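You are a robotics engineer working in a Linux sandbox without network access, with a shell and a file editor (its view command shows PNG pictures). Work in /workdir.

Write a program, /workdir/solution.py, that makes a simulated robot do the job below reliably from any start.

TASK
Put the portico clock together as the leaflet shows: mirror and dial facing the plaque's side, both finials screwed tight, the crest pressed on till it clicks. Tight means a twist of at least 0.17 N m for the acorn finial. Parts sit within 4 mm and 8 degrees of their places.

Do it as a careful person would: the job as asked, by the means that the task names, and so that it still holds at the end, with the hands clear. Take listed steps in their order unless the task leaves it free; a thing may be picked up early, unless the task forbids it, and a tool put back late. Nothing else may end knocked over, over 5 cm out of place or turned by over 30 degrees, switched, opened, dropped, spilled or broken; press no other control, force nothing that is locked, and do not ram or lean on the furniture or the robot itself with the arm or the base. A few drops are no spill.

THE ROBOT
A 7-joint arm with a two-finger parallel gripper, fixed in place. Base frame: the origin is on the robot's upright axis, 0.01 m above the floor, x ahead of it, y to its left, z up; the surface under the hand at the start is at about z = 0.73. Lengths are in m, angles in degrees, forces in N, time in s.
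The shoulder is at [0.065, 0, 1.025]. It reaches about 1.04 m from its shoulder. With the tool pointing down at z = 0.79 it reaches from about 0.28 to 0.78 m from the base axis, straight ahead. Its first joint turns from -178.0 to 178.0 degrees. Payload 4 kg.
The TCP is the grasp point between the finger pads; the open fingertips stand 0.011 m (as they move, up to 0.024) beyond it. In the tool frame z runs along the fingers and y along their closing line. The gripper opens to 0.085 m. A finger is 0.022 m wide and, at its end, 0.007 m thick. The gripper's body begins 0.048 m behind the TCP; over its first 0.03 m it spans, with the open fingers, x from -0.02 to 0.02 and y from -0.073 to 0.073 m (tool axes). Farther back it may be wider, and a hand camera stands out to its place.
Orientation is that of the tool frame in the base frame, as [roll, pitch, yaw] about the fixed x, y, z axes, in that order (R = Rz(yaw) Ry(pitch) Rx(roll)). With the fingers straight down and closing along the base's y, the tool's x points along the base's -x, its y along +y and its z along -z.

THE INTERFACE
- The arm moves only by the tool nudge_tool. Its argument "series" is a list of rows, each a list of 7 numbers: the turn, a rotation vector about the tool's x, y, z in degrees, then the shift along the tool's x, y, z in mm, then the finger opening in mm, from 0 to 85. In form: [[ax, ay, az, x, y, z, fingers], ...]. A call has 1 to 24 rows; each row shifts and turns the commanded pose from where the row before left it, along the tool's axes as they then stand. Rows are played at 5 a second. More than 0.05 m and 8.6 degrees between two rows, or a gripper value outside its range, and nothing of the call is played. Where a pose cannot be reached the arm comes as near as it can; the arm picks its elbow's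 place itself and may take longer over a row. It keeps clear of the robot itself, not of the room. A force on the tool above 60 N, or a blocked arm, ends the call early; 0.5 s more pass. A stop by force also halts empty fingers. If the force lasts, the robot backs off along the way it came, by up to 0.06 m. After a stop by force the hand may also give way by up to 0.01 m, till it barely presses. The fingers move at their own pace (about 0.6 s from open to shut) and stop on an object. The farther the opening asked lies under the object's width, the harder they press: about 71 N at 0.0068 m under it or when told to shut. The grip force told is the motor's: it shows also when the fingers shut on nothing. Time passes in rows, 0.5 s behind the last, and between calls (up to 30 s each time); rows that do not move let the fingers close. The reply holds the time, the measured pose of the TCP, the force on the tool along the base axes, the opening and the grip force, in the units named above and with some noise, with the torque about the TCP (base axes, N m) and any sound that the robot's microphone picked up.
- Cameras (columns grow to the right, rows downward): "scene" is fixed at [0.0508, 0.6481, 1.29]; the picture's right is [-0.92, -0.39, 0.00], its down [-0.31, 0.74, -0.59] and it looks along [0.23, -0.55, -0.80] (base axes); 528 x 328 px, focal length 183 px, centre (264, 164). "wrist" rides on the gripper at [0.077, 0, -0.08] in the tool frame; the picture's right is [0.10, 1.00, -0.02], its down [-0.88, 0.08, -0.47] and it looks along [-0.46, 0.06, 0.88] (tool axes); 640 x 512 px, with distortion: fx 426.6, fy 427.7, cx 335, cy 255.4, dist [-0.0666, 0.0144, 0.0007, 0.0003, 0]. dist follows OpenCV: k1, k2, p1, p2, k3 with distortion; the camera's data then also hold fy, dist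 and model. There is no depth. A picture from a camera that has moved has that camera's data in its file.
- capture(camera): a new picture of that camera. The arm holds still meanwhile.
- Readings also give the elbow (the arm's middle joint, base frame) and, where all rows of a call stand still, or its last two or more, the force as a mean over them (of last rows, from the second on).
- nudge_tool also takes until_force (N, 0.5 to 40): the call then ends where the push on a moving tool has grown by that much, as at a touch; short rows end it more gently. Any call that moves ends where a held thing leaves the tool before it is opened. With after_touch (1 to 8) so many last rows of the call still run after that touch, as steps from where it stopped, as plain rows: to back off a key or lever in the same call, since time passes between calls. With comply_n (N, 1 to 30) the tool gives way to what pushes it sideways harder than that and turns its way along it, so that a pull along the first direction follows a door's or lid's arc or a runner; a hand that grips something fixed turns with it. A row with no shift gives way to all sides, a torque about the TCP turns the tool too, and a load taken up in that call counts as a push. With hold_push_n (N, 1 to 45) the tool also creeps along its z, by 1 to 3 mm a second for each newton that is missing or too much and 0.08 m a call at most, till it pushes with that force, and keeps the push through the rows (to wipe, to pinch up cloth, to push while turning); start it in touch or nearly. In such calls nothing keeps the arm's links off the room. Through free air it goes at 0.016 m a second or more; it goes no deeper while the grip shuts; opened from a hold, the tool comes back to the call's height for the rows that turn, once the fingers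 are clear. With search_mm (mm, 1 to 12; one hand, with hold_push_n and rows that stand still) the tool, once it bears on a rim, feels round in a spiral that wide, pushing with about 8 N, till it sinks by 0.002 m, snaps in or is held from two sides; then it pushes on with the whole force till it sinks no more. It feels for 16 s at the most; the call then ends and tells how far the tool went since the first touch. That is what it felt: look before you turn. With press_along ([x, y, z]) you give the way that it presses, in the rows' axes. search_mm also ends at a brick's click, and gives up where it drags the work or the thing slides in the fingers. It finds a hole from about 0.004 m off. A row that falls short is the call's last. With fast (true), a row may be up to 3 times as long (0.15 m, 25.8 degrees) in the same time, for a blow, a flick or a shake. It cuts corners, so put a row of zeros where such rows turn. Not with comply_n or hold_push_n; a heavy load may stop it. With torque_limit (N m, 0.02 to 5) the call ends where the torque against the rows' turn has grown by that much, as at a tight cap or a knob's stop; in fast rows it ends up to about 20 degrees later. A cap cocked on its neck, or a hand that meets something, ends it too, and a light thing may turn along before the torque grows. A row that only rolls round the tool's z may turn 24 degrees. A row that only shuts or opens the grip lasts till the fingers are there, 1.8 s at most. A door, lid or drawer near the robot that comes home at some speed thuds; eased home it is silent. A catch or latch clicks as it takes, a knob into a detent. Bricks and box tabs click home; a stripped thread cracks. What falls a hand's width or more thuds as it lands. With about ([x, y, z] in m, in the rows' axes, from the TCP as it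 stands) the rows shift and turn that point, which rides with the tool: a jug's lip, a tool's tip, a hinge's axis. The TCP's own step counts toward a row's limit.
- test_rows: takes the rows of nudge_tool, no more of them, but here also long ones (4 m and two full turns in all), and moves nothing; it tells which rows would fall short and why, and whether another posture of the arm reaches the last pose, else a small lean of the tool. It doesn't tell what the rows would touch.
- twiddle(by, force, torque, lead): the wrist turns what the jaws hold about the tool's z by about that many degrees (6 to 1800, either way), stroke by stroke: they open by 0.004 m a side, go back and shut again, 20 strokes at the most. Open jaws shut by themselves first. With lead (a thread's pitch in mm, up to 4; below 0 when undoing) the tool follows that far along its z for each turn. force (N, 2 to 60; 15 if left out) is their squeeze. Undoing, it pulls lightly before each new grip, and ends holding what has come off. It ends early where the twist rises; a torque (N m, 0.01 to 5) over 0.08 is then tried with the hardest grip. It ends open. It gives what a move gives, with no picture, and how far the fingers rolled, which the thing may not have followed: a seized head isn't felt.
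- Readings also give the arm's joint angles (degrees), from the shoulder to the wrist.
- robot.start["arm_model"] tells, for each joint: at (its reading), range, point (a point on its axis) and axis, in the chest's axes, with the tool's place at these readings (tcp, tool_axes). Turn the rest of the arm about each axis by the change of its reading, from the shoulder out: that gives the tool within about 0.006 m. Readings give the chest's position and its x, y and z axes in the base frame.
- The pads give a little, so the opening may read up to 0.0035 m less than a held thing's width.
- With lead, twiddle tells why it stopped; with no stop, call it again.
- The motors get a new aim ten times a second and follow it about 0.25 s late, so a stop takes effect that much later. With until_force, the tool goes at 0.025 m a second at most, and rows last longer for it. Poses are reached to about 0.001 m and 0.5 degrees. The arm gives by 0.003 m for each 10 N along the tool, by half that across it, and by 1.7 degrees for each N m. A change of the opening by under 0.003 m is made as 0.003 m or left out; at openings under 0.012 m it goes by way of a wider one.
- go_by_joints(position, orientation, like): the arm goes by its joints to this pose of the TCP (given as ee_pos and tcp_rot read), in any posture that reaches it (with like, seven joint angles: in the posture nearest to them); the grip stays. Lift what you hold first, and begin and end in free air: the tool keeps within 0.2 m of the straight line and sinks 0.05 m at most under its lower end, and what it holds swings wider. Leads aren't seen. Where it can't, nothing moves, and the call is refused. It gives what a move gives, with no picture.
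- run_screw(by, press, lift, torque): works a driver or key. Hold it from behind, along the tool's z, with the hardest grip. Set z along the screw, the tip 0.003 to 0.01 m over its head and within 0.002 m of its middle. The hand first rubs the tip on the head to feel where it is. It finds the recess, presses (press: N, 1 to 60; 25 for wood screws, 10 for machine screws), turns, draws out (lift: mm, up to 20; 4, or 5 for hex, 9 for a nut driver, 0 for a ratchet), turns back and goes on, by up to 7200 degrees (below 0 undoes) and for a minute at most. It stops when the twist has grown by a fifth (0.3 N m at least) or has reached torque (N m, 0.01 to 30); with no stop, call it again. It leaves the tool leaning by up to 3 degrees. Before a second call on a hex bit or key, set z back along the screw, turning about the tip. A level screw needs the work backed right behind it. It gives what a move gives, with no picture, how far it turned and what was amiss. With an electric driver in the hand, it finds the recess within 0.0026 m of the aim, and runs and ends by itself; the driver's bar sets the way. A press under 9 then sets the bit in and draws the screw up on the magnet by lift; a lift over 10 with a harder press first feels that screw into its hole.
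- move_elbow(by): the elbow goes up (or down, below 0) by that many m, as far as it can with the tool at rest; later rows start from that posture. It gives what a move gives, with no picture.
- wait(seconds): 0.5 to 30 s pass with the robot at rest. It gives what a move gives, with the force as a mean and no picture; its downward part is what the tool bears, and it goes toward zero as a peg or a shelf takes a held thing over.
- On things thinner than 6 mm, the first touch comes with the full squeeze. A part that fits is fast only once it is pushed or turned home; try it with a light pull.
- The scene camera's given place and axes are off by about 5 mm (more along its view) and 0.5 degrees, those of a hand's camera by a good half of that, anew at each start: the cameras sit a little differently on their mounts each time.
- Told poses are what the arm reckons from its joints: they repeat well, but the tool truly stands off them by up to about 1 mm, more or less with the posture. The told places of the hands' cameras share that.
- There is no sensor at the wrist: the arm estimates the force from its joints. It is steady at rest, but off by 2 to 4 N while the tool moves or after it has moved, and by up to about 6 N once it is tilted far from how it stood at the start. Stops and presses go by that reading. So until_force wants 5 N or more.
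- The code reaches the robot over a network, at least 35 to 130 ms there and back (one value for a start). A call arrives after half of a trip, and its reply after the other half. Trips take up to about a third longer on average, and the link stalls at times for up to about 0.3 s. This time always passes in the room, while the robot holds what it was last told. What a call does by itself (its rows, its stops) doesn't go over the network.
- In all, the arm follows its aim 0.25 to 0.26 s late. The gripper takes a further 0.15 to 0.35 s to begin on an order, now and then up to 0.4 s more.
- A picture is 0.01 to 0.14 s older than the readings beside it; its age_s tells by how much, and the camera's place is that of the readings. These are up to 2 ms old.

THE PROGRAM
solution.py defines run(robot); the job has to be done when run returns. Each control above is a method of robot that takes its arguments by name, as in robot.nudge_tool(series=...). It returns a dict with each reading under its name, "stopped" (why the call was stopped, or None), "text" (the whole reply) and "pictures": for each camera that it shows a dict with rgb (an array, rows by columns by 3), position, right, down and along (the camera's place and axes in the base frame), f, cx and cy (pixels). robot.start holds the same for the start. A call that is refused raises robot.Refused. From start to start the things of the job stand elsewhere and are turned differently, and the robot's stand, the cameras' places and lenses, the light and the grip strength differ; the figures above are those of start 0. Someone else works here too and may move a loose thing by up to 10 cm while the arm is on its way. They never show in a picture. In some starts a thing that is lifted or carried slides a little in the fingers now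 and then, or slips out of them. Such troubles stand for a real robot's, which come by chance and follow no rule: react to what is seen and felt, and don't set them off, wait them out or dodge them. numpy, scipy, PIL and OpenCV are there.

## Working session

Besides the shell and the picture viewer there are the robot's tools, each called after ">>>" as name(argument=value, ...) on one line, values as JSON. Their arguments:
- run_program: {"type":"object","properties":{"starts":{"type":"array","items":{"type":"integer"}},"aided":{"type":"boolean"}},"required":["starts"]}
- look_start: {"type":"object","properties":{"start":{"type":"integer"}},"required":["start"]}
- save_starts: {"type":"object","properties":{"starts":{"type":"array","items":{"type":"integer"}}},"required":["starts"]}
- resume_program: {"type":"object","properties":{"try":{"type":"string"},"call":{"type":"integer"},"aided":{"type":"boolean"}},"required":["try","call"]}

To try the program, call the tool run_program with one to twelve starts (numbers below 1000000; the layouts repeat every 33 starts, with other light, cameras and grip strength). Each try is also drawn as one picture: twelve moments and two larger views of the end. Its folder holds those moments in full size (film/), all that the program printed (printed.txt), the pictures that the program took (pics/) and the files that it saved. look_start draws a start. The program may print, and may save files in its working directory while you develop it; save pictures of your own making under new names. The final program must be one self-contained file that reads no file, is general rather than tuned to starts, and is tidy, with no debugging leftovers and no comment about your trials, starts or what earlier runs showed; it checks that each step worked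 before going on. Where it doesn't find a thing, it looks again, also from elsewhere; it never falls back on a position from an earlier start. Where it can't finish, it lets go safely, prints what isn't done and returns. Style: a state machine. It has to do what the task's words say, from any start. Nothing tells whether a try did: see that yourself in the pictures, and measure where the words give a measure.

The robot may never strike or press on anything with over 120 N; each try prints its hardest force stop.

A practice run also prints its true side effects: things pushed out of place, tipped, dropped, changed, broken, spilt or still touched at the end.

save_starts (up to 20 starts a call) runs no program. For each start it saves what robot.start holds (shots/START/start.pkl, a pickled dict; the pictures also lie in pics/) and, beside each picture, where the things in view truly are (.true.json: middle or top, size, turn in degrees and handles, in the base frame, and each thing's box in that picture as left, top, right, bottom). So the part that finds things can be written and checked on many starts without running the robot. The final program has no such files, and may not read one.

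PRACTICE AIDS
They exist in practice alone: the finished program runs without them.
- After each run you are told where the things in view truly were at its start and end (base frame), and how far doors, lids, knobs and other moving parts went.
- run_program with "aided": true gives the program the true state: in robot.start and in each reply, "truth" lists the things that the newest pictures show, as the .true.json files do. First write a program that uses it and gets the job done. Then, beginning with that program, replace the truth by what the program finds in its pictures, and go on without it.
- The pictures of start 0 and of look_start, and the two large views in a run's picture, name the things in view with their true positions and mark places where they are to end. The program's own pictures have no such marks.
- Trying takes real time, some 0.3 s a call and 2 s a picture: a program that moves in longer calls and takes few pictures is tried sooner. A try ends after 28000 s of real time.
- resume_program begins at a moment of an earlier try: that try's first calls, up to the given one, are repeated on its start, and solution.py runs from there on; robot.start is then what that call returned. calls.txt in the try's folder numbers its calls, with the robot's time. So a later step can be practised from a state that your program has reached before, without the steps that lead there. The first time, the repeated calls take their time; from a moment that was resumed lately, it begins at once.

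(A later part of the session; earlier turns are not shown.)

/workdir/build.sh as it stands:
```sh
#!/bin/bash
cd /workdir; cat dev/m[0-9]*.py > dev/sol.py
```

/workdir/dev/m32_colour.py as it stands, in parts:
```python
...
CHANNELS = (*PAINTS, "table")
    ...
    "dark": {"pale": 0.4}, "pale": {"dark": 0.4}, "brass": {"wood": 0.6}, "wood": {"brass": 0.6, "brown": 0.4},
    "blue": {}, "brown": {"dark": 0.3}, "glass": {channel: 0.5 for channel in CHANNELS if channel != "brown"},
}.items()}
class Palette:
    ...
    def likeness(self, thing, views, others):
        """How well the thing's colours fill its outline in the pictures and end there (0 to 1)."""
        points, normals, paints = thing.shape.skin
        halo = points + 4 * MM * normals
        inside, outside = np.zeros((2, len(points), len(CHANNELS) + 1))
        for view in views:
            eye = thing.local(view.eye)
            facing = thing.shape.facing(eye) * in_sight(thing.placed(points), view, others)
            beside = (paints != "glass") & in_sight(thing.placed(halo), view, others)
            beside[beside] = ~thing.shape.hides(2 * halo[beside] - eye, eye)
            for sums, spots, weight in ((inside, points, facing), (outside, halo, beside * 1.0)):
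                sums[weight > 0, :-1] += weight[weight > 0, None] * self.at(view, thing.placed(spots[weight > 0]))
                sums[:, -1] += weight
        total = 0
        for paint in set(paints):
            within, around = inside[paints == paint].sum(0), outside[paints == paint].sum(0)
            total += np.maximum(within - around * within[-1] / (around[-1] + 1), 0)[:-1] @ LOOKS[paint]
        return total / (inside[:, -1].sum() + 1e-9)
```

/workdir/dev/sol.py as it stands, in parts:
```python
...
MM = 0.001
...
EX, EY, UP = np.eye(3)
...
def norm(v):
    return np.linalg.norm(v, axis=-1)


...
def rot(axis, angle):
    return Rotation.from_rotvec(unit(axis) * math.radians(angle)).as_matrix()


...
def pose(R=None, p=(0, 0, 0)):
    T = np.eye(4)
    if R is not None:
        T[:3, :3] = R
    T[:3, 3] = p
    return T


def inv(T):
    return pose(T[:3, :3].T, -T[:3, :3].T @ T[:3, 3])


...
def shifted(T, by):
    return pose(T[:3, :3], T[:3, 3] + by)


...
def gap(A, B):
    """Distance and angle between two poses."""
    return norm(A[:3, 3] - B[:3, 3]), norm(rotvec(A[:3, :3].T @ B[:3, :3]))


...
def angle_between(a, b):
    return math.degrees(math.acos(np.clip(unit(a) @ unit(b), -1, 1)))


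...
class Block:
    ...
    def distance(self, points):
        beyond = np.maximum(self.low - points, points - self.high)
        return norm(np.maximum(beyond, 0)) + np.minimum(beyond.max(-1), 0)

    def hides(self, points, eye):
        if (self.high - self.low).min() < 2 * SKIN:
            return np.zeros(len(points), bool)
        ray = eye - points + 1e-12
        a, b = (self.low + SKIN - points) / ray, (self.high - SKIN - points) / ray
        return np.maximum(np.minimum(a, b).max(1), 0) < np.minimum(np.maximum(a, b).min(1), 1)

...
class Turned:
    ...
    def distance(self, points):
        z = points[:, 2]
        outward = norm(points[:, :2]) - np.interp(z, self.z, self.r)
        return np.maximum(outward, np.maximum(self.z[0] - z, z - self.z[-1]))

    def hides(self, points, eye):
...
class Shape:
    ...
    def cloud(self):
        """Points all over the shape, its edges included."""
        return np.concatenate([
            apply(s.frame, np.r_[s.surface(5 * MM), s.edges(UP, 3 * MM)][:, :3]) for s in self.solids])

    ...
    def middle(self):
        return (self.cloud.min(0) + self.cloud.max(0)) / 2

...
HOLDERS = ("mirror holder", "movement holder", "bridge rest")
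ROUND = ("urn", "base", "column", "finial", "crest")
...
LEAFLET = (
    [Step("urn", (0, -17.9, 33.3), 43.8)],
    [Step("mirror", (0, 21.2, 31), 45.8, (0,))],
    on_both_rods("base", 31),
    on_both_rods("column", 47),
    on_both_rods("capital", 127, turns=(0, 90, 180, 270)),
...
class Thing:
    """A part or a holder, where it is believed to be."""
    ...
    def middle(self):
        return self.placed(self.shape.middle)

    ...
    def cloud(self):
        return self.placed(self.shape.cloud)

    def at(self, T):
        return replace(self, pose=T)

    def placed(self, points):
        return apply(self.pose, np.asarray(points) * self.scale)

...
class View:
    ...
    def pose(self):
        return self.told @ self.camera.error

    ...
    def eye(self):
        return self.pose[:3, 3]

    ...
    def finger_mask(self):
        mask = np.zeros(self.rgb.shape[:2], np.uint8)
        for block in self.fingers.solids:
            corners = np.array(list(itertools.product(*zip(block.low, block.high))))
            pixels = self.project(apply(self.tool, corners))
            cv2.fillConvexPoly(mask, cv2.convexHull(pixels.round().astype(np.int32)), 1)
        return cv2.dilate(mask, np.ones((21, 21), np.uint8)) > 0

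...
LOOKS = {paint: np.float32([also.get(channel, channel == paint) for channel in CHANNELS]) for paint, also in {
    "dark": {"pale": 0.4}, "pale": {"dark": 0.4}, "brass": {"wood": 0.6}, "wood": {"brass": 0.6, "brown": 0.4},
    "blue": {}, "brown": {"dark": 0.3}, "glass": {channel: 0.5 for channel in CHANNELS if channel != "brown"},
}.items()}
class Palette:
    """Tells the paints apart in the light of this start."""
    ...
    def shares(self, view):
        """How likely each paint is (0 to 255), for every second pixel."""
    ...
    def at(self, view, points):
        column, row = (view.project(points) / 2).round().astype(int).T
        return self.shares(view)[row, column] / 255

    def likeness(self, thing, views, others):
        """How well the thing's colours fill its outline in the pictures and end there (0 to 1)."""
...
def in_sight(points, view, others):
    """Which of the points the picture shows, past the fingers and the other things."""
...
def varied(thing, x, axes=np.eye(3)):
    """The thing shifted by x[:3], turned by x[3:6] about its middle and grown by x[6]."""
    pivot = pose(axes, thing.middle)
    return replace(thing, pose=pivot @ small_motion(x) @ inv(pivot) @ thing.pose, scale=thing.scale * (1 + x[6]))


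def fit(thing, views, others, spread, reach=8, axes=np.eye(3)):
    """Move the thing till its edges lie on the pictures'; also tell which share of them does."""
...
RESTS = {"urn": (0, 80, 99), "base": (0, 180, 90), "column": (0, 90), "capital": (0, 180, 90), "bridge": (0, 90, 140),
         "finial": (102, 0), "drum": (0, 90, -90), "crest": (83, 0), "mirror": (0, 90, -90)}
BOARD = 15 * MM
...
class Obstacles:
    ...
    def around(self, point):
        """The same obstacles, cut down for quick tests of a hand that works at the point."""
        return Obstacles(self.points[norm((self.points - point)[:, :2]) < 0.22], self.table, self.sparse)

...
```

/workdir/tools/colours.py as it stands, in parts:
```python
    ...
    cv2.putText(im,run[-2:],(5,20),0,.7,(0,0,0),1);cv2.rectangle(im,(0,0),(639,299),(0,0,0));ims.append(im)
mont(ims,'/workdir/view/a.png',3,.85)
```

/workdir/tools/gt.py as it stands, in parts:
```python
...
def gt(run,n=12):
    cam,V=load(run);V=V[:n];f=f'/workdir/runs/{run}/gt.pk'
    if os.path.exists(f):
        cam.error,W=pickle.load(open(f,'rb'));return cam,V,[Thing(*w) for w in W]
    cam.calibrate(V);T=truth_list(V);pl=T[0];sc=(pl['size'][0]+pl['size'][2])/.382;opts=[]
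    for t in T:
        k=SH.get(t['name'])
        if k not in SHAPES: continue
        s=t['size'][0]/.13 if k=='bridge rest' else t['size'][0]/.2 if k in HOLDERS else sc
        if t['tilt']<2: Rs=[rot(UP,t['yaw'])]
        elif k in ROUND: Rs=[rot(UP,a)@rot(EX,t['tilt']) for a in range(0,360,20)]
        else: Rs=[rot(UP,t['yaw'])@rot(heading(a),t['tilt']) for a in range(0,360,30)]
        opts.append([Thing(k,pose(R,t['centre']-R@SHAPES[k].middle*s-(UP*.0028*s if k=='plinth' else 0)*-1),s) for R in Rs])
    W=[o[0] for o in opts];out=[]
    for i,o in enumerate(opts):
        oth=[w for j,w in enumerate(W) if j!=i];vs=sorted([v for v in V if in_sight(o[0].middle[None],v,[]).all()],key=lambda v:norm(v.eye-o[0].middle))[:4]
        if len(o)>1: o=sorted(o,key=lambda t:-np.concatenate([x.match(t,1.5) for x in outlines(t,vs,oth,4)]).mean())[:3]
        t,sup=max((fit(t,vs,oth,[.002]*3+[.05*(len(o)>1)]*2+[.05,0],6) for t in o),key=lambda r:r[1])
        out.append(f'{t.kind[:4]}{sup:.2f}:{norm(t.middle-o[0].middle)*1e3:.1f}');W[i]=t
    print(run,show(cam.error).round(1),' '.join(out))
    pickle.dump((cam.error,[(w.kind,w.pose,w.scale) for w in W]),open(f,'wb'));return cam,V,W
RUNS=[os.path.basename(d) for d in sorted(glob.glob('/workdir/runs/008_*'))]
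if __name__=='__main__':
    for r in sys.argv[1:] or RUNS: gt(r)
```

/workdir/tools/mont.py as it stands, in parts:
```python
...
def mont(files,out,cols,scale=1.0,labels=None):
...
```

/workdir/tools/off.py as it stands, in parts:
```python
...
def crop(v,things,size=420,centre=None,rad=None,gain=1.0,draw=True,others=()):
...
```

```bash
cd /workdir && cat > dev/m36_find.py <<'E'
# ------------------------------------------------------------------------------------------------
# Finding things
# ------------------------------------------------------------------------------------------------
# The tilts about its x axis at which a part can come to rest.
RESTS = {"urn": (0, 80, 99), "base": (0, 180, 90), "column": (0, 90), "capital": (0, 180, 90),
         "bridge": (0, 90, 140), "finial": (0, 102), "drum": (0, 90, -90), "crest": (0, 83), "mirror": (0, 90, -90)}
# Large things are sought first; those in one group are easily taken for each other.
LOOK_ALIKES = (("plinth",), ("bridge",), HOLDERS[:2], HOLDERS[2:], ("drum",), ("column", "crest"), ("urn",),
               ("base", "capital", "finial"), ("mirror",))
BOARD = 15 * MM


class Grid:
    """A box of cells onto which half-size pictures are laid; rows run along y, columns along x."""

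    def __init__(self, low, high, cell):
        self.low, self.cell = np.asarray(low, float), cell
        self.size = np.ceil((high - self.low) / cell).astype(int)

    def layers(self, views, images):
        """For each level of cells, what every picture shows there."""
        camera = views[0].camera
        lens = np.r_[np.c_[np.diag(camera.focal), camera.centre] / 2, [UP]]
        images = [cv2.undistort(np.uint8(image), lens, camera.dist) for image in images]
        for layer in range(self.size[2]):
            level = pose(np.eye(3) * self.cell, self.low + layer * self.cell * UP)
            yield [cv2.warpPerspective(image, lens @ (inv(view.pose) @ level)[:3, [0, 1, 3]], tuple(self.size[:2]),
                                       flags=cv2.WARP_INVERSE_MAP | cv2.INTER_NEAREST)
                   for view, image in zip(views, images)]

    def index(self, points):
        """Layer, row and column of the points."""
        return tuple(np.clip(np.round((points - self.low) / self.cell), 0, self.size - 1).astype(int).T[::-1])


class Volume(Grid):
    """For each cell, how well the pictures agree that it has each paint."""

    def __init__(self, palette, views, low, high):
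        super().__init__(low, high, 4 * MM)
        mixing = np.array(list(LOOKS.values())).T
        images = [np.dstack([palette.shares(view) @ mixing, 255 * ~view.finger_mask[::2, ::2]]) for view in views]
        self.cells = np.zeros((len(LOOKS), *self.size[::-1]), np.uint8)
        for layer, laid in enumerate(self.layers(views, images)):
            sums = np.sum(laid, axis=0, dtype=np.float32)
            self.cells[:, layer] = np.moveaxis(sums[..., :-1] * (255 / (sums[..., -1:] + 60)), -1, 0)
        self.vacant = np.ones(self.size[::-1], bool)

    def claim(self, thing):
        for offset in itertools.product((-self.cell, 0, self.cell), repeat=3):
            self.vacant[self.index(thing.cloud + offset - self.cell * UP)] = False

    @staticmethod
    def probes(thing):
        """Points within and around a thing, their paints and their weights; the first one is central."""
        points, normals, paints = thing.shape.skin
        random = np.random.default_rng(0)
        odds = (normals @ thing.pose[2, :3] + 0.5).clip(0) * (paints != "glass")
        areas = {paint: odds[paints == paint].sum() + 1 for paint in LOOKS}
        main = max(areas, key=areas.get)
        odds /= np.sqrt([areas[paint] for paint in paints])
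        chosen = random.choice(len(points), 150, p=odds / odds.sum())
        chosen = chosen[np.argsort(norm(points[chosen] - points[chosen].mean(0)) + (paints[chosen] != main))]
        outer = thing.placed(points + 6 * MM * normals)[paints == main]
        outer = random.choice(outer[~thing.hides(outer - UP, thing.middle + 99 * UP)], 90)
        return (np.r_[thing.placed(points - MM * normals)[chosen], outer],
                np.array([list(LOOKS).index(paint) for paint in [*paints[chosen], *[main] * 90]]),
                np.r_[[1 / 150] * 150, [-0.7 / 90] * 90] / 255)

    def places(self, thing, levels, count):
        """The likeliest places, with their scores, of a thing that rests as tilted at one of the levels."""
        points, paints, weights = self.probes(thing)
        turnless = thing.kind in ROUND and abs(thing.pose[2, 2]) > 0.99
        turns = [0] if turnless else range(0, 360, 5 if thing.radius > 0.05 else 15)
        strides, found = np.cumprod([1, *self.size]), []
        for level in levels:
            height = level + points[0, 2] - thing.cloud[:, 2].min()
            layer = self.index(height * UP)[0]
            rows, columns = np.nonzero((self.cells[paints[0], layer] > 80) & self.vacant[layer])
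            for turn in turns:
                offsets = np.c_[np.round((points - points[0]) @ rot(UP, turn).T / self.cell), paints].astype(int) @ strides
                seeds = np.c_[columns, rows, 0 * rows + layer]
                for every, most in ((6, 60 * count), (1, 10 * count)):
                    scores = self.cells.take((seeds @ strides[:3])[:, None] + offsets[::every], mode="clip") @ weights[::every]
                    best = np.argsort(-scores)[:most]
                    seeds, scores = seeds[best], scores[best]
                found += [(score, turn, (*spot[:2], height)) for score, spot in zip(scores, self.low + seeds * self.cell)]
        places = []
        for score, turn, spot in sorted(found, reverse=True):
            if score < 0.12 or len(places) == count:
                break
            if all(math.dist(spot[:2], other[:2]) > 18 * MM for _, _, other in places):
                places.append((score, turn, spot))
        return [(score, thing.at(pose(rot(UP, turn), spot) @ shifted(thing.pose, -points[0])))
                for score, turn, spot in places]


def overlap(a, b):
    """Whether two things reach well into each other."""
    return norm(a.middle - b.middle) < a.radius + b.radius and any(
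        np.mean(one.distance(other.cloud) < -1.5 * MM) > 0.08 or (a.kind == b.kind and norm(a.middle - b.middle) < 12 * MM)
        for one, other in ((a, b), (b, a)))


def best_views(thing, views, others, count):
    """The views that show the most of a thing."""
    points = thing.placed(thing.shape.hull)
    worth = {view: in_sight(points, view, others).mean() ** 2 / norm(view.eye - thing.middle) for view in views}
    return sorted((view for view in views if worth[view] > 0.1), key=worth.get, reverse=True)[:count]


class Finder:
    """Finds things in a set of views."""

    def __init__(self, palette, views):
        self.palette, self.views = palette, views

    def refine(self, guess, others, reach=8, resize=False):
        """Fit a thing as tilted, or tilted freely where that fits clearly better; also give its merit."""
        views = best_views(guess, self.views, others, 4)
        growth = 0.02 * (resize or guess.kind in HOLDERS)
        thing, support = fit(guess, views, others, [5 * MM] * 3 + [0, 0, 0.2, growth], reach)
        if guess.kind in RESTS:
            tilted, better = fit(thing, views, others, [5 * MM] * 3 + [0.2] * 3 + [0], reach)
            if better > support + 0.06:
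                thing, support = tilted, better - 0.06
        return thing, (support + self.palette.likeness(thing, views, others)) / 2

    def candidates(self, kind, volume, known, levels, scale, count):
        """Fitted things of one kind, with their merits."""
        guesses = [place for tilt in RESTS.get(kind, (0,))
                   for place in volume.places(Thing(kind, pose(rot(EX, tilt)), scale), levels, count)
                   if not any(overlap(place[1], thing) for thing in known if thing.kind not in HOLDERS)]
        guesses.sort(key=lambda guess: -guess[0])
        for _, guess in guesses[:count + 2]:
            variants = [guess]
            if kind in ("plinth", "drum", "mirror", *HOLDERS[:2]):
                variants.append(varied(guess, [0, 0, 0, 0, 0, math.pi, 0]))
            for variant in variants:
                yield self.refine(variant, known, 16 if guess.radius > 0.05 else 8, resize=kind == "plinth")

    def find(self, kinds, volume, known, levels, scale):
        """Things of these kinds (a kind may be named twice), apart from the known ones."""
        kinds, found = list(kinds), []
        for thing in known:
            volume.claim(thing)
        for group in LOOK_ALIKES:
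            count = sum(kind in group for kind in kinds) + 2
            options = [option for kind in group if kind in kinds
                       for option in self.candidates(kind, volume, known + found, levels, scale, count)]
            for thing, merit in sorted(options, key=lambda option: -option[1]):
                free = not any(overlap(thing, other) for other in known + found)
                TRACE.append((thing, merit, free, thing.kind in kinds))  #DEV
                if merit > 0.4 and thing.kind in kinds and not any(overlap(thing, other) for other in known + found):
                    kinds.remove(thing.kind)
                    found.append(thing)
                    volume.claim(thing)
        return found


TRACE = []  #DEV
E
./build.sh; cat > tools/find_test.py <<'E'
from gt import *
import time,sol
cv2.setNumThreads(1)
ALL=[s.kind for g in LEAFLET for s in g]+list(HOLDERS)
def err(p,t):
    k=t.kind
    a=angle_between(p.pose[:3,2],t.pose[:3,2]) if k in ROUND else min(gap(p.pose@pose(rot(UP,x)),t.pose)[1] for x in {'capital':(0,90,180,270),'bridge':(0,180),'bridge rest':(0,180)}.get(k,(0,)))
    return norm(p.middle-t.middle)*1e3,a
def report(F,W):
    o=[];M={id(t):m for t,m,_,_ in sol.TRACE};ok=[]
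    for t in W:
        c=[p for p in F if p.kind==t.kind]
        if not c: o.append('MISSING '+t.kind);continue
        p=min(c,key=lambda p:err(p,t)[0]);d,a=err(p,t)
        if d>2.5 or a>6: o.append('%s %.0fmm %.0fdeg m%.2f'%(t.kind,d,a,M.get(id(p),0)))
        else: ok.append((round(M.get(id(p),1),2).__float__(),t.kind))
    fp=max([(round(float(m),2),t.kind) for t,m,free,_ in sol.TRACE if not any(overlap(t,w) for w in W)],default=None)
    return o,sorted(ok)[:2],'FP',fp
if __name__=='__main__':
  for r in sys.argv[1:] or RUNS:
    cam,V,W=gt(r);t0=time.time();P=Palette(V);sol.TRACE.clear()
    vol=Volume(P,V,(-.2,-.35,.715),np.array((1.1,1.05,.93)));f=Finder(P,V)
    F=f.find(['plinth'],vol,[],(.725,.735,.745,.755),1.0);z0=F[0].pose[2,3]
    F+=f.find(ALL,vol,F,(z0,z0+BOARD),F[0].scale)
    print(r[-2:],round(F[0].scale/W[0].scale,3),*report(F,W),round(time.time()-t0,1),flush=True)
E
cd tools; export OMP_NUM_THREADS=1; ls ../runs | grep 008_ | xargs -n6 -P2 python3 find_test.py
```

```text
66 1.001 ['mirror 797mm 120deg m0.82', 'MISSING drum', 'MISSING bridge rest'] [(0.58, 'base'), (0.59, 'base')] FP (0.82, 'mirror') 14.2
74 1.001 ['base 7mm 180deg m0.70', 'base 8mm 180deg m0.76', 'MISSING mirror', 'drum 523mm 140deg m0.44', 'MISSING bridge rest'] [(0.65, 'mirror holder'), (0.66, 'crest')] FP (0.72, 'bridge') 14.8
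67 1.0 ['base 6mm 180deg m0.76', 'base 7mm 180deg m0.80', 'MISSING mirror', 'drum 4mm 98deg m0.43', 'MISSING bridge rest', 'MISSING crest'] [(0.65, 'finial'), (0.69, 'mirror holder')] FP (0.73, 'bridge') 15.7
83 0.997 ['base 7mm 180deg m0.80', 'base 8mm 180deg m0.78', 'MISSING mirror'] [(0.59, 'crest'), (0.62, 'mirror holder')] FP (0.54, 'mirror holder') 15.6
68 0.999 ['base 6mm 173deg m0.64', 'base 7mm 180deg m0.67', 'MISSING mirror', 'drum 0mm 180deg m0.64', 'finial 2mm 6deg m0.53'] [(0.56, 'mirror holder'), (0.61, 'finial')] FP (0.74, 'bridge') 15.0
89 0.998 ['base 7mm 180deg m0.79', 'base 7mm 180deg m0.76', 'mirror 727mm 141deg m0.68', 'drum 485mm 141deg m0.40'] [(0.65, 'crest'), (0.69, 'finial')] FP (0.73, 'bridge') 15.3
70 1.001 ['base 7mm 180deg m0.78', 'base 8mm 180deg m0.79', 'capital 8mm 180deg m0.53', 'MISSING mirror'] [(0.69, 'crest'), (0.7, 'mirror holder')] FP (0.77, 'bridge') 16.2
91 1.002 ['base 7mm 180deg m0.79', 'base 7mm 180deg m0.73', 'MISSING mirror', 'MISSING bridge rest'] [(0.64, 'crest'), (0.67, 'mirror holder')] FP (0.5, 'movement holder') 15.5
71 0.995 ['base 7mm 180deg m0.76', 'base 6mm 0deg m0.76', 'MISSING mirror', 'MISSING drum', 'MISSING bridge rest'] [(0.65, 'finial'), (0.68, 'crest')] FP (0.65, 'movement holder') 13.6
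94 0.994 ['base 6mm 180deg m0.73', 'MISSING mirror', 'MISSING drum', 'MISSING bridge rest', 'base 7mm 180deg m0.75', 'capital 7mm 180deg m0.54'] [(0.64, 'crest'), (0.69, 'movement holder')] FP (0.59, 'movement holder') 14.1
73 0.997 ['base 7mm 180deg m0.68', 'mirror 789mm 92deg m0.85', 'MISSING drum', 'MISSING bridge rest'] [(0.66, 'crest'), (0.67, 'mirror holder')] FP (0.85, 'mirror') 15.1
98 0.996 ['base 7mm 180deg m0.71', 'column 538mm 0deg m0.82', 'mirror 833mm 66deg m0.74', 'MISSING drum', 'crest 8mm 158deg m0.40'] [(0.6, 'base'), (0.64, 'mirror holder')] FP (0.74, 'mirror') 15.0
```

```bash
cd /workdir && python3 - <<'E'
p='dev/m36_find.py';s=open(p).read()
s=s.replace('''        self.vacant = np.ones(self.size[::-1], bool)
''','''        rim = cv2.convexHull(np.int32((table_top - self.low[:2]) / self.cell))
        self.vacant = np.tile(cv2.fillConvexPoly(np.zeros(self.size[1::-1], np.uint8), rim, 1) > 0, (self.size[2], 1, 1))
''').replace("def __init__(self, palette, views, low, high):\n        super","def __init__(self, palette, views, low, high, table_top):\n        super")
s=s.replace('''class Volume(Grid):''','''class Surroundings(Grid):
    """The table top, and the space that no picture shows to be empty."""

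    def __init__(self, palette, views, table):
        super().__init__((-0.5, -0.6, table), np.array([1.3, 1.3, table + 0.31]), 10 * MM)
        self.palette, self.views = palette, views
        shown = next(self.layers(views, [palette.shares(view)[..., -1] for view in views]))
        patches, _ = ndimage.label(ndimage.binary_opening(np.max(shown, axis=0) > 200, iterations=2))
        self.bare = patches == 1 + np.bincount(patches.ravel())[1:].argmax()
        self.top = self.low[:2] + np.argwhere(self.bare)[:, ::-1] * self.cell


class Volume(Grid):''')
a=s.index('    def refine(');b=s.index('    def candidates(')
s=s[:a]+'''    def refine(self, guess, others, reach=8):
        """Fit a thing as it rests, or leaning on another where that fits clearly better; add its merit."""
        views = best_views(guess, self.views, others, 4)
        growth, rise = 0.02 * (guess.kind not in RESTS), 5 * MM * (guess.kind == "plinth")
        thing, support = fit(guess, views, others, [5 * MM, 5 * MM, rise, 0, 0, 0.2, growth], reach)
        if guess.kind == "bridge" or (guess.kind in RESTS and any(touch(thing, other) for other in others)):
            leaning, better = fit(thing, views, others, [5 * MM] * 3 + [0.2] * 3 + [0], reach)
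            if better > support + 0.05 and leaning.cloud[:, 2].min() < guess.cloud[:, 2].min() + BOARD:
                thing, support = leaning, better - 0.05
        likeness, backdrop = self.palette.likeness(thing, views, others)
        return thing, (support + likeness) / 2 * min(1, backdrop / 0.3)

'''+s[b:]
s=s.replace(', resize=kind == "plinth")',')')
s=s.replace('''def best_views(''','''def touch(a, b):
    return norm(a.middle - b.middle) < a.radius + b.radius and b.distance(a.cloud).min() < 3 * MM


def best_views(''')
open(p,'w').write(s)
p='dev/m32_colour.py';s=open(p).read()
s=s.replace("        return total / (inside[:, -1].sum() + 1e-9)","""        backdrop = outside[:, [CHANNELS.index("table"), CHANNELS.index("wood")]].sum() / (outside[:, -1].sum() + 1)
        return total / (inside[:, -1].sum() + 1e-9), backdrop""").replace('''"""How well the thing's colours fill its outline in the pictures and end there (0 to 1)."""''','''"""How well the thing's colours fill its outline and end there, and how much table or wood is around."""''')
open(p,'w').write(s)
p='tools/find_test.py';s=open(p).read()
s=s.replace("vol=Volume(P,V,(-.2,-.35,.715),np.array((1.1,1.05,.93)))","top=Surroundings(P,V,.74).top;vol=Volume(P,V,(*top.min(0),.715),np.r_[top.max(0),.93],top)")
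open(p,'w').write(s)
E
./build.sh; cd tools; export OMP_NUM_THREADS=1; ls ../runs | grep 008_ | xargs -n6 -P2 python3 find_test.py
```

```text
66 1.0 ['MISSING drum', 'MISSING bridge rest'] [(0.58, 'base'), (0.59, 'base')] FP (0.67, 'bridge') 11.3
74 1.001 ['MISSING mirror', 'MISSING drum', 'MISSING bridge rest'] [(0.64, 'crest'), (0.65, 'mirror holder')] FP (0.73, 'bridge') 11.5
67 1.0 ['MISSING mirror', 'drum 14mm 163deg m0.41', 'MISSING bridge rest', 'MISSING crest'] [(0.64, 'finial'), (0.69, 'mirror holder')] FP (0.74, 'bridge') 10.7
83 0.997 ['base 8mm 177deg m0.76', 'MISSING mirror'] [(0.6, 'crest'), (0.61, 'mirror holder')] FP (0.52, 'capital') 11.4
68 0.999 ['drum 1mm 180deg m0.64', 'finial 2mm 6deg m0.52', 'crest 3mm 5deg m0.62', 'movement holder 17mm 1deg m0.50'] [(0.56, 'mirror holder'), (0.61, 'base')] FP (0.74, 'bridge') 10.9
89 0.998 ['mirror 18mm 28deg m0.40', 'drum 5mm 123deg m0.41'] [(0.64, 'crest'), (0.69, 'finial')] FP (0.73, 'bridge') 11.2
70 1.001 ['base 0mm 180deg m0.68', 'capital 15mm 180deg m0.51', 'MISSING mirror'] [(0.67, 'base'), (0.68, 'crest')] FP (0.77, 'bridge') 11.0
91 1.002 ['base 1mm 180deg m0.67', 'base 0mm 180deg m0.61', 'MISSING mirror', 'MISSING bridge rest'] [(0.61, 'capital'), (0.63, 'crest')] FP (0.51, 'capital') 10.9
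71 0.995 ['base 5mm 0deg m0.76', 'MISSING drum', 'MISSING bridge rest'] [(0.64, 'finial'), (0.68, 'crest')] FP (0.57, 'movement holder') 10.4
94 0.994 ['MISSING drum', 'MISSING bridge rest'] [(0.63, 'crest'), (0.69, 'movement holder')] FP (0.58, 'movement holder') 10.7
73 0.998 ['MISSING mirror', 'MISSING drum', 'MISSING bridge rest'] [(0.62, 'base'), (0.65, 'mirror holder')] FP (0.52, 'movement holder') 10.7
98 0.996 ['base 1mm 180deg m0.64', 'MISSING mirror', 'MISSING drum', 'crest 507mm 93deg m0.53'] [(0.59, 'base'), (0.64, 'mirror holder')] FP (0.73, 'bridge') 10.3
```

```bash
cd /workdir/tools && cat > dbg_find.py <<'E'
from find_test import *
ims=[]
for a in sys.argv[1:]:
    r,k=a.split(':');r=[x for x in RUNS if x.endswith('t'+r)][0]
    cam,V,W=gt(r);P=Palette(V);sol.TRACE.clear();z0=W[0].pose[2,3]
    top=Surroundings(P,V,.74).top;vol=Volume(P,V,(*top.min(0),.715),np.r_[top.max(0),.93],top);f=Finder(P,V)
    T=[t for t in W if t.kind==k];O=[t for t in W if t.kind!=k]
    f.find([k]*len(T),vol,O,(z0,z0+BOARD),W[0].scale)
    for t in T:
        vs=best_views(t,V,O,4);print(a,'true z',round((t.cloud[:,2].min()-z0)*1e3,1),np.round(P.likeness(t,vs,O),2),round(f.refine(t,O)[1],2),len(vs))
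        c=[(p,m) for p,m,_,_ in sol.TRACE if norm(p.middle-t.middle)<.05][:4]
        for p,m in c: print('   ',round(m,2),np.round(P.likeness(p,vs,O),2),np.round(err(p,t)),'z',round((p.cloud[:,2].min()-z0)*1e3))
        ims+=[crop(v,[c[0][0] if c else t],260,centre=t.middle,draw=bool(c) and i>0) for i,v in enumerate((vs*3)[:3])]
mont(ims,'/workdir/view/a.png',6)
E
python3 dbg_find.py 66:drum 94:drum 91:base 67:mirror 67:crest 70:capital
```

```text
66:drum true z 0.4 [0.74 0.8 ] 0.64 4
    0.26 [0.4  0.87] [ 23. 121.] z 15
    0.25 [0.41 0.75] [ 29. 122.] z 15
    0.24 [0.42 0.74] [ 28. 117.] z 15
    0.23 [0.37 0.85] [ 23. 119.] z 15
94:drum true z 13.8 [0.76 0.75] 0.65 4
    0.28 [0.41 0.63] [ 38. 106.] z 15
    0.26 [0.36 0.61] [ 39. 138.] z 15
    0.2 [0.27 0.52] [ 48. 103.] z 6
    0.19 [0.26 0.46] [ 43. 130.] z 15
91:base true z 0.4 [0.79 0.35] 0.67 4
    0.67 [0.79 0.35] [0. 0.] z 0
    0.66 [0.69 0.35] [  0. 180.] z 0
91:base true z 0.1 [0.63 0.55] 0.6 4
    0.61 [0.57 0.48] [  0. 180.] z 0
    0.6 [0.61 0.54] [0. 0.] z 0
67:mirror true z 15.0 [0.86 0.86] 0.83 4
    0.83 [0.86 0.86] [0. 0.] z 15
    0.37 [0.2  0.86] [  0. 180.] z 15
    0.34 [0.39 0.84] [18. 30.] z 15
    0.23 [0.17 0.85] [  4. 178.] z 17
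67:crest true z -0.4 [0.66 0.8 ] 0.67 4
70:capital true z -0.5 [0.6  0.42] 0.7 4
    0.7 [0.6  0.43] [0. 0.] z 0
    0.46 [0.65 0.52] [ 15. 180.] z 15
    0.25 [0.29 0.29] [12. 90.] z 0
70:capital true z -0.5 [0.62 0.49] 0.75 3
    0.75 [0.63 0.5 ] [1. 0.] z 0
    0.51 [0.69 0.69] [ 16. 180.] z 15
    0.39 [0.51 0.54] [ 18. 180.] z 15
```

View /workdir/view/a.png

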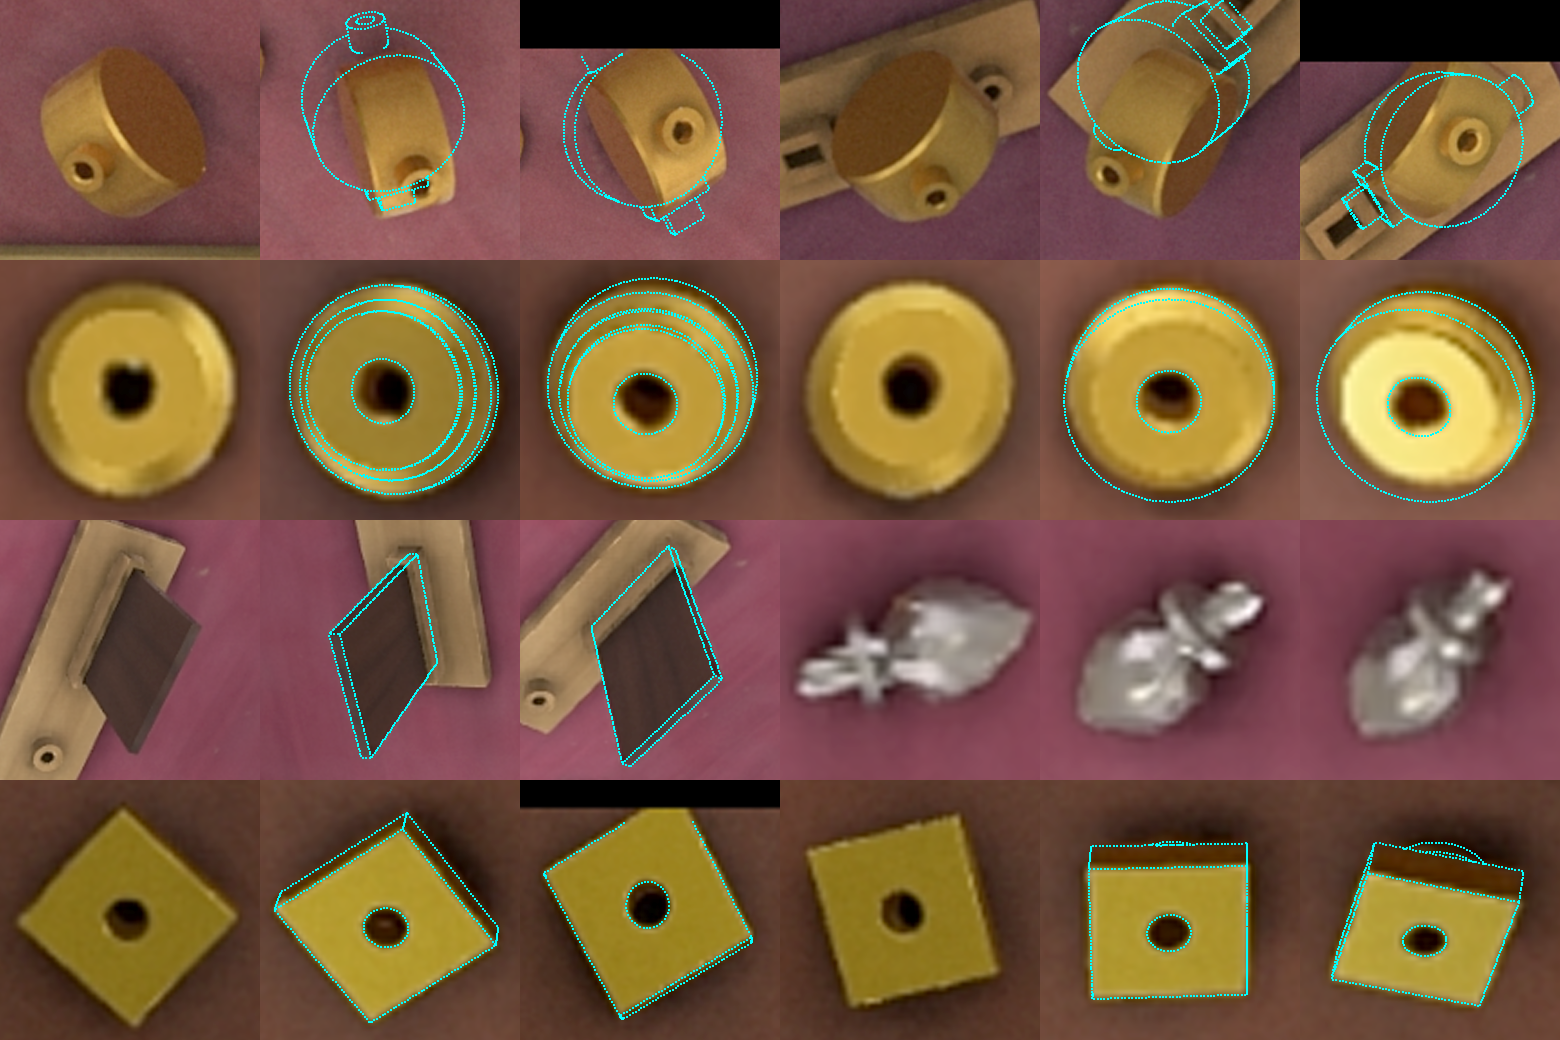

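```bash
cd /workdir && python3 - <<'E'
p='dev/m36_find.py';s=open(p).read()
s=s.replace('''# The tilts about its x axis at which a part can come to rest.''','''# The tilts about its x axis at which a part can come to rest, the likeliest first.''').replace('"finial": (0, 102)','"finial": (102, 0)').replace('"crest": (0, 83)','"crest": (83, 0)')
a=s.index('        rim = cv2.convexHull');b=s.index('    def claim(')
s=s[:a]+'''        self.vacant = np.ones(self.size[::-1], bool)

'''+s[b:]
s=s.replace("low, high, table_top):","low, high):")
s=s.replace('''    def index(self, points):''','''    def area(self, points):
        """The cells of a level that lie among the points."""
        rim = cv2.convexHull(np.int32(np.round((points[:, :2] - self.low[:2]) / self.cell)))
        return cv2.fillConvexPoly(np.zeros(self.size[1::-1], np.uint8), rim, 1) > 0

    def index(self, points):''')
a=s.index('        outer = random.choice');b=s.index('def overlap(')
s=s[:a]+'''        outer = random.choice(outer[~thing.hides(outer - UP, thing.middle + 99 * UP)], 120)
        return (np.r_[thing.placed(points - MM * normals)[chosen], outer],
                [list(LOOKS).index(paint) for paint in [*paints[chosen], *[main] * 60, *["ground"] * 60]],
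                np.repeat([1 / 150, -0.5 / 60, 0.3 / 60], [150, 60, 60]) / 255)

    def places(self, thing, level, region, count):
        """The likeliest places of a thing that rests, tilted as it is, at a level within a region."""
        points, paints, weights = self.probes(thing)
        height = level + points[0, 2] - thing.cloud[:, 2].min()
        layer = self.index(height * UP)[0]
        rows, columns = np.nonzero((self.cells[paints[0], layer] > 70) & self.vacant[layer] & self.area(region))
        strides, found = np.cumprod([1, *self.size]), []
        turnless = thing.kind in ROUND and abs(thing.pose[2, 2]) > 0.99
        for turn in [0] if turnless else range(0, 360, 5 if thing.radius > 0.05 else 15):
            offsets = np.c_[np.round((points - points[0]) @ rot(UP, turn).T / self.cell), paints].astype(int) @ strides
            seeds = np.c_[columns, rows, 0 * rows + layer]
            for every, most in ((6, 60 * count), (1, 10 * count)):
                scores = self.cells.take((seeds @ strides[:3])[:, None] + offsets[::every], mode="clip") @ weights[::every]
                best = np.argsort(-scores)[:most]
                seeds, scores = seeds[best], scores[best]
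            found += [(score, turn, (*spot[:2], height)) for score, spot in zip(scores, self.low + seeds * self.cell)]
        places = {}
        for score, turn, spot in sorted(found, reverse=True):
            if score > 0.25 and len(places) < count and all(math.dist(spot, other) > 18 * MM for other in places):
                places[spot] = thing.at(pose(rot(UP, turn), spot) @ shifted(thing.pose, -points[0]))
        return list(places.values())


'''+s[b:]
a=s.index('class Finder:')
s=s[:a]+'''class Finder:
    """Finds things in a set of views."""

    def __init__(self, palette, views):
        self.palette, self.views = palette, views

    def likeness(self, thing, others):
        likeness, ground = self.palette.likeness(thing, best_views(thing, self.views, others, 3), others)
        return likeness - max(0, 1 - ground / 0.25)

    def refine(self, guess, others, reach=8):
        """Fit a thing as it rests, or leaning on another where that fits clearly better; add its merit."""
        views = best_views(guess, self.views, others, 4)
        growth, rise = 0.02 * (guess.kind not in RESTS), 5 * MM * (guess.kind == "plinth")
        thing, support = fit(guess, views, others, [5 * MM, 5 * MM, rise, 0, 0, 0.2, growth], reach)
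        if guess.kind == "bridge" or (guess.kind in RESTS and any(touch(thing, other) for other in others)):
            leaning, better = fit(thing, views, others, [5 * MM] * 3 + [0.2] * 3 + [0], reach)
            if better > support + 0.05 and (guess.kind == "bridge" or angle_between(leaning.pose[2, :3], thing.pose[2, :3]) > 6):
                thing, support = leaning, better - 0.05
        return thing, (support + self.likeness(thing, others)) / 2

    def candidates(self, kind, scale, volume, supports, known, count):
        """Fitted things of one kind, with their merits."""
        guesses = {}
        for (rank, tilt), (level, region) in itertools.product(enumerate(RESTS.get(kind, (0,))), supports):
            for place in volume.places(Thing(kind, pose(rot(EX, tilt)), scale), level, region, count):
                for turn in (0, math.pi) if place.radius > 0.05 and kind != "bridge" else (0,):
                    guesses[varied(place, [0, 0, 0, 0, 0, turn, 0])] = 0.07 * (rank > 0)
        ranks = {guess: self.likeness(guess, known) - rarity for guess, rarity in guesses.items()}
        for guess in sorted(ranks, key=ranks.get, reverse=True)[:count + 2]:
            if ranks[guess] > 0.1:
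                thing, merit = self.refine(guess, known, 16 if guess.radius > 0.05 else 8)
                yield thing, merit - guesses[guess]

    def find(self, kinds, scale, volume, table, region, known):
        """Things of these kinds (a kind may be named twice) on the table or on the known things."""
        kinds, things = list(kinds), list(known)
        for thing in things:
            volume.claim(thing)
        for group in LOOK_ALIKES:
            levels = {"plinth": (-0.01, 0, 0.01), "bridge": (0, BOARD)}.get(group[0], (0,))
            supports = [(table + level, region) for level in levels]
            if group[0] in RESTS:
                supports += [(table + DECKS[t.kind] * t.scale, t.middle + (t.cloud - t.middle) * 1.2) for t in things if t.kind in DECKS]
            count = sum(kind in group for kind in kinds) + 1
            options = [option for kind in group if kind in kinds
                       for option in self.candidates(kind, scale, volume, supports, things, count)]
            for thing, merit in sorted(options, key=lambda option: -option[1]):
                TRACE.append((thing, merit, 0, 0))  #DEV
                if merit > 0.4 and thing.kind in kinds and not any(overlap(thing, other) for other in things):
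                    kinds.remove(thing.kind)
                    things.append(thing)
                    volume.claim(thing)
        return things[len(known):]


TRACE = []  #DEV
'''
s=s.replace('BOARD = 15 * MM\n','BOARD = 15 * MM\nDECKS = {"plinth": 31 * MM, "mirror holder": BOARD, "movement holder": BOARD}\n')
open(p,'w').write(s)
p='dev/m32_colour.py';s=open(p).read()
s=s.replace('''    "blue": {},''','''    "ground": {"table": 1, "wood": 1}, "blue": {},''')
s=s.replace('''        backdrop = outside[:, [CHANNELS.index("table"), CHANNELS.index("wood")]].sum() / (outside[:, -1].sum() + 1)
        return total / (inside[:, -1].sum() + 1e-9), backdrop''','''        ground = (outside[:, :-1] @ LOOKS["ground"]).sum() / (outside[:, -1].sum() + 1)
        return total / (inside[:, -1].sum() + 1e-9), ground''').replace("halo = points + 4 * MM","halo = points + 6 * MM")
open(p,'w').write(s)
p='tools/find_test.py';s=open(p).read()
s=s.replace("f.find(['plinth'],vol,[],(.725,.735,.745,.755),1.0)","f.find(['plinth'],1.0,vol,.74,top,[])").replace("f.find(ALL,vol,F,(z0,z0+BOARD),F[0].scale)","f.find(ALL,F[0].scale,vol,z0,top,F)")
s=s.replace("t.kind) for t,m,free","t.kind,t.middle.round(2).tolist()) for t,m,free")
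open(p,'w').write(s)
p='tools/dbg_find.py';s=open(p).read()
s=s.replace("vol,O,(z0,z0+BOARD),W[0].scale)","W[0].scale,vol,z0,top,O)")
open(p,'w').write(s)
E
./build.sh; cd tools; export OMP_NUM_THREADS=1; ls ../runs | grep 008_ | xargs -n6 -P2 python3 find_test.py
```

```text
Traceback (most recent call last):
  File "/workdir/tools/find_test.py", line 22, in <module>
    top=Surroundings(P,V,.74).top;vol=Volume(P,V,(*top.min(0),.715),np.r_[top.max(0),.93],top);f=Finder(P,V)
                                      ~~~~~~^^^^^^^^^^^^^^^^^^^^^^^^^^^^^^^^^^^^^^^^^^^^^^^^^^
TypeError: Volume.__init__() takes 5 positional arguments but 6 were given
Traceback (most recent call last):
  File "/workdir/tools/find_test.py", line 22, in <module>
    top=Surroundings(P,V,.74).top;vol=Volume(P,V,(*top.min(0),.715),np.r_[top.max(0),.93],top);f=Finder(P,V)
                                      ~~~~~~^^^^^^^^^^^^^^^^^^^^^^^^^^^^^^^^^^^^^^^^^^^^^^^^^^
TypeError: Volume.__init__() takes 5 positional arguments but 6 were given
```

```bash
cd /workdir/tools; sed -i 's/,.93\],top)/,.93])/' find_test.py dbg_find.py; export OMP_NUM_THREADS=1; ls ../runs | grep 008_ | xargs -n6 -P2 python3 find_test.py
```

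```text
74 0.999 ['MISSING mirror', 'MISSING bridge rest', 'mirror holder 4mm 3deg m0.55'] [(0.65, 'crest'), (0.65, 'drum')] FP (0.49, 'mirror holder', [0.72, 0.36, 0.74]) 16.5
66 1.0 ['MISSING bridge rest'] [(0.6, 'base'), (0.6, 'base')] FP (0.38, 'mirror holder', [0.74, 0.3, 0.75]) 17.3
83 0.997 ['MISSING mirror', 'MISSING mirror holder', 'MISSING bridge rest'] [(0.62, 'crest'), (0.69, 'urn')] FP (0.55, 'movement holder', [0.78, 0.26, 0.76]) 13.4
67 1.0 ['mirror 16mm 1deg m0.40', 'MISSING drum', 'mirror holder 543mm 161deg m0.57', 'bridge rest 357mm 2deg m0.47'] [(0.68, 'crest'), (0.7, 'finial')] FP (0.59, 'mirror holder', [0.76, 0.07, 0.76]) 18.1
89 0.998 ['MISSING mirror', 'MISSING drum'] [(0.65, 'crest'), (0.71, 'finial')] FP (0.6, 'movement holder', [0.47, 0.62, 0.74]) 17.0
68 0.999 ['mirror 14mm 0deg m0.48', 'finial 2mm 6deg m0.56', 'crest 3mm 5deg m0.63', 'MISSING bridge rest', 'MISSING mirror holder'] [(0.65, 'finial'), (0.66, 'base')] FP (0.48, 'movement holder', [0.78, 0.08, 0.76]) 14.0
91 1.0 ['MISSING mirror', 'bridge rest 398mm 21deg m0.44', 'mirror holder 500mm 3deg m0.42'] [(0.64, 'crest'), (0.69, 'base')] FP (0.48, 'movement holder', [0.63, 0.09, 0.75]) 18.1
94 0.995 ['mirror holder 0mm 180deg m0.63', 'MISSING bridge rest'] [(0.65, 'crest'), (0.66, 'drum')] FP (0.59, 'movement holder', [0.69, 0.43, 0.75]) 16.0
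98 0.996 ['MISSING mirror', 'drum 1mm 179deg m0.53', 'crest 2mm 157deg m0.47', 'mirror holder 0mm 180deg m0.58'] [(0.61, 'base'), (0.64, 'base')] FP (0.56, 'movement holder', [0.35, 0.71, 0.75]) 17.2Traceback (most recent call last):
  File "/workdir/tools/find_test.py", line 23, in <module>
    F=f.find(['plinth'],1.0,vol,.74,top,[]);z0=F[0].pose[2,3]
                                               ~^^^
IndexError: list index out of range
```

```bash
cd /workdir && python3 - <<'E'
p='dev/m36_find.py';s=open(p).read()
s=s.replace('''(("plinth",), ("bridge",), HOLDERS[:2], HOLDERS[2:], ("drum",), ("column", "crest"), ("urn",),
               ("base", "capital", "finial"), ("mirror",))''','''(("plinth",), ("bridge",), ("drum",), ("mirror",), HOLDERS, ("column", "crest"), ("urn",),
               ("base", "capital", "finial"))''')
s=s.replace('''levels = {"plinth": (-0.01, 0, 0.01), "bridge": (0, BOARD)}.get(group[0], (0,))
            supports = [(table + level, region) for level in levels]''','''supports = [(table + level, region) for level in LEVELS.get(group[0], (0,))]''')
s=s.replace('DECKS = {','LEVELS = {"plinth": (-10 * MM, 0, 10 * MM), "bridge": (0, BOARD), "drum": (0, BOARD), "mirror": (0, BOARD)}\nDECKS = {')
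s=s.replace('''        rows, columns = np.nonzero((self.cells[paints[0], layer] > 70) & self.vacant[layer] & self.area(region))''','''        painted = ndimage.uniform_filter(self.cells[paints[0], layer] * self.vacant[layer], int(thing.radius / 0.008))
        rows, columns = np.nonzero((painted > 60) & self.area(region))''')
s=s.replace("level, region, count):\n                for turn","level, region, count + 2):\n                for turn")
s=s.replace('''            if ranks[guess] > 0.1:''','''            if ranks[guess] > 0.1:''').replace('''        ranks = {guess: self.likeness(guess, known) - rarity for guess, rarity in guesses.items()}''','''        ranks = {guess: self.likeness(guess, known) - rarity for guess, rarity in guesses.items()
                 if not any(overlap(guess, thing, 0.25) for thing in known)}''')
s=s.replace("def overlap(a, b):","def overlap(a, b, share=0.1):").replace("< -1.5 * MM) > 0.08 or","< -1.5 * MM) > share or")
open(p,'w').write(s)
p='dev/m32_colour.py';s=open(p).read()
s=s.replace('''{"table": 1, "wood": 1}''','''{"table": 1, "wood": 1, "brown": 0.7}''')
open(p,'w').write(s)
E
./build.sh; cd tools; export OMP_NUM_THREADS=1; ls ../runs | grep 008_ | xargs -n1 -P2 python3 find_test.py
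```

```text
66 1.001 ['MISSING bridge rest'] [(0.6, 'base'), (0.6, 'base')] FP (0.6, 'mirror holder', [0.24, 0.59, 0.75]) 19.0
67 1.0 ['MISSING drum', 'MISSING bridge rest'] [(0.68, 'crest'), (0.7, 'finial')] FP (0.67, 'movement holder', [0.5, 0.55, 0.75]) 19.3
68 0.997 ['finial 2mm 6deg m0.56', 'crest 3mm 5deg m0.64', 'MISSING bridge rest'] [(0.65, 'finial'), (0.66, 'base')] FP (0.58, 'movement holder', [0.44, 0.59, 0.76]) 19.4
70 1.001 ['MISSING mirror', 'MISSING bridge rest'] [(0.68, 'crest'), (0.68, 'mirror holder')] FP (0.59, 'movement holder', [0.45, 0.5, 0.75]) 21.3
71 0.995 ['base 5mm 0deg m0.79', 'MISSING bridge rest'] [(0.64, 'finial'), (0.66, 'mirror')] FP (0.63, 'movement holder', [0.27, 0.67, 0.77]) 18.0
73 0.997 ['MISSING bridge rest', 'mirror holder 1mm 180deg m0.71'] [(0.68, 'mirror'), (0.69, 'crest')] FP (0.65, 'movement holder', [0.29, 0.65, 0.75]) 18.9
74 1.001 ['mirror 6mm 0deg m0.68', 'MISSING bridge rest', 'mirror holder 0mm 180deg m0.68'] [(0.65, 'crest'), (0.66, 'drum')] FP (0.68, 'movement holder', [0.38, 0.76, 0.74]) 19.0
83 0.997 ['mirror holder 0mm 180deg m0.59'] [(0.57, 'mirror'), (0.62, 'crest')] FP (0.56, 'movement holder', [0.31, 0.61, 0.76]) 19.9
89 0.998 ['MISSING drum'] [(0.65, 'crest'), (0.71, 'finial')] FP (0.67, 'movement holder', [0.47, 0.61, 0.74]) 20.9
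91 1.0 ['MISSING bridge rest', 'mirror holder 0mm 180deg m0.65'] [(0.58, 'mirror'), (0.64, 'crest')] FP (0.66, 'movement holder', [0.39, 0.57, 0.75]) 22.4
94 0.994 ['MISSING bridge rest'] [(0.65, 'crest'), (0.66, 'drum')] FP (0.62, 'movement holder', [0.7, 0.43, 0.75]) 21.4
98 0.996 ['drum 1mm 179deg m0.54', 'crest 3mm 157deg m0.47', 'mirror holder 0mm 180deg m0.68'] [(0.61, 'base'), (0.62, 'mirror')] FP (0.67, 'movement holder', [0.35, 0.71, 0.75]) 22.0
```

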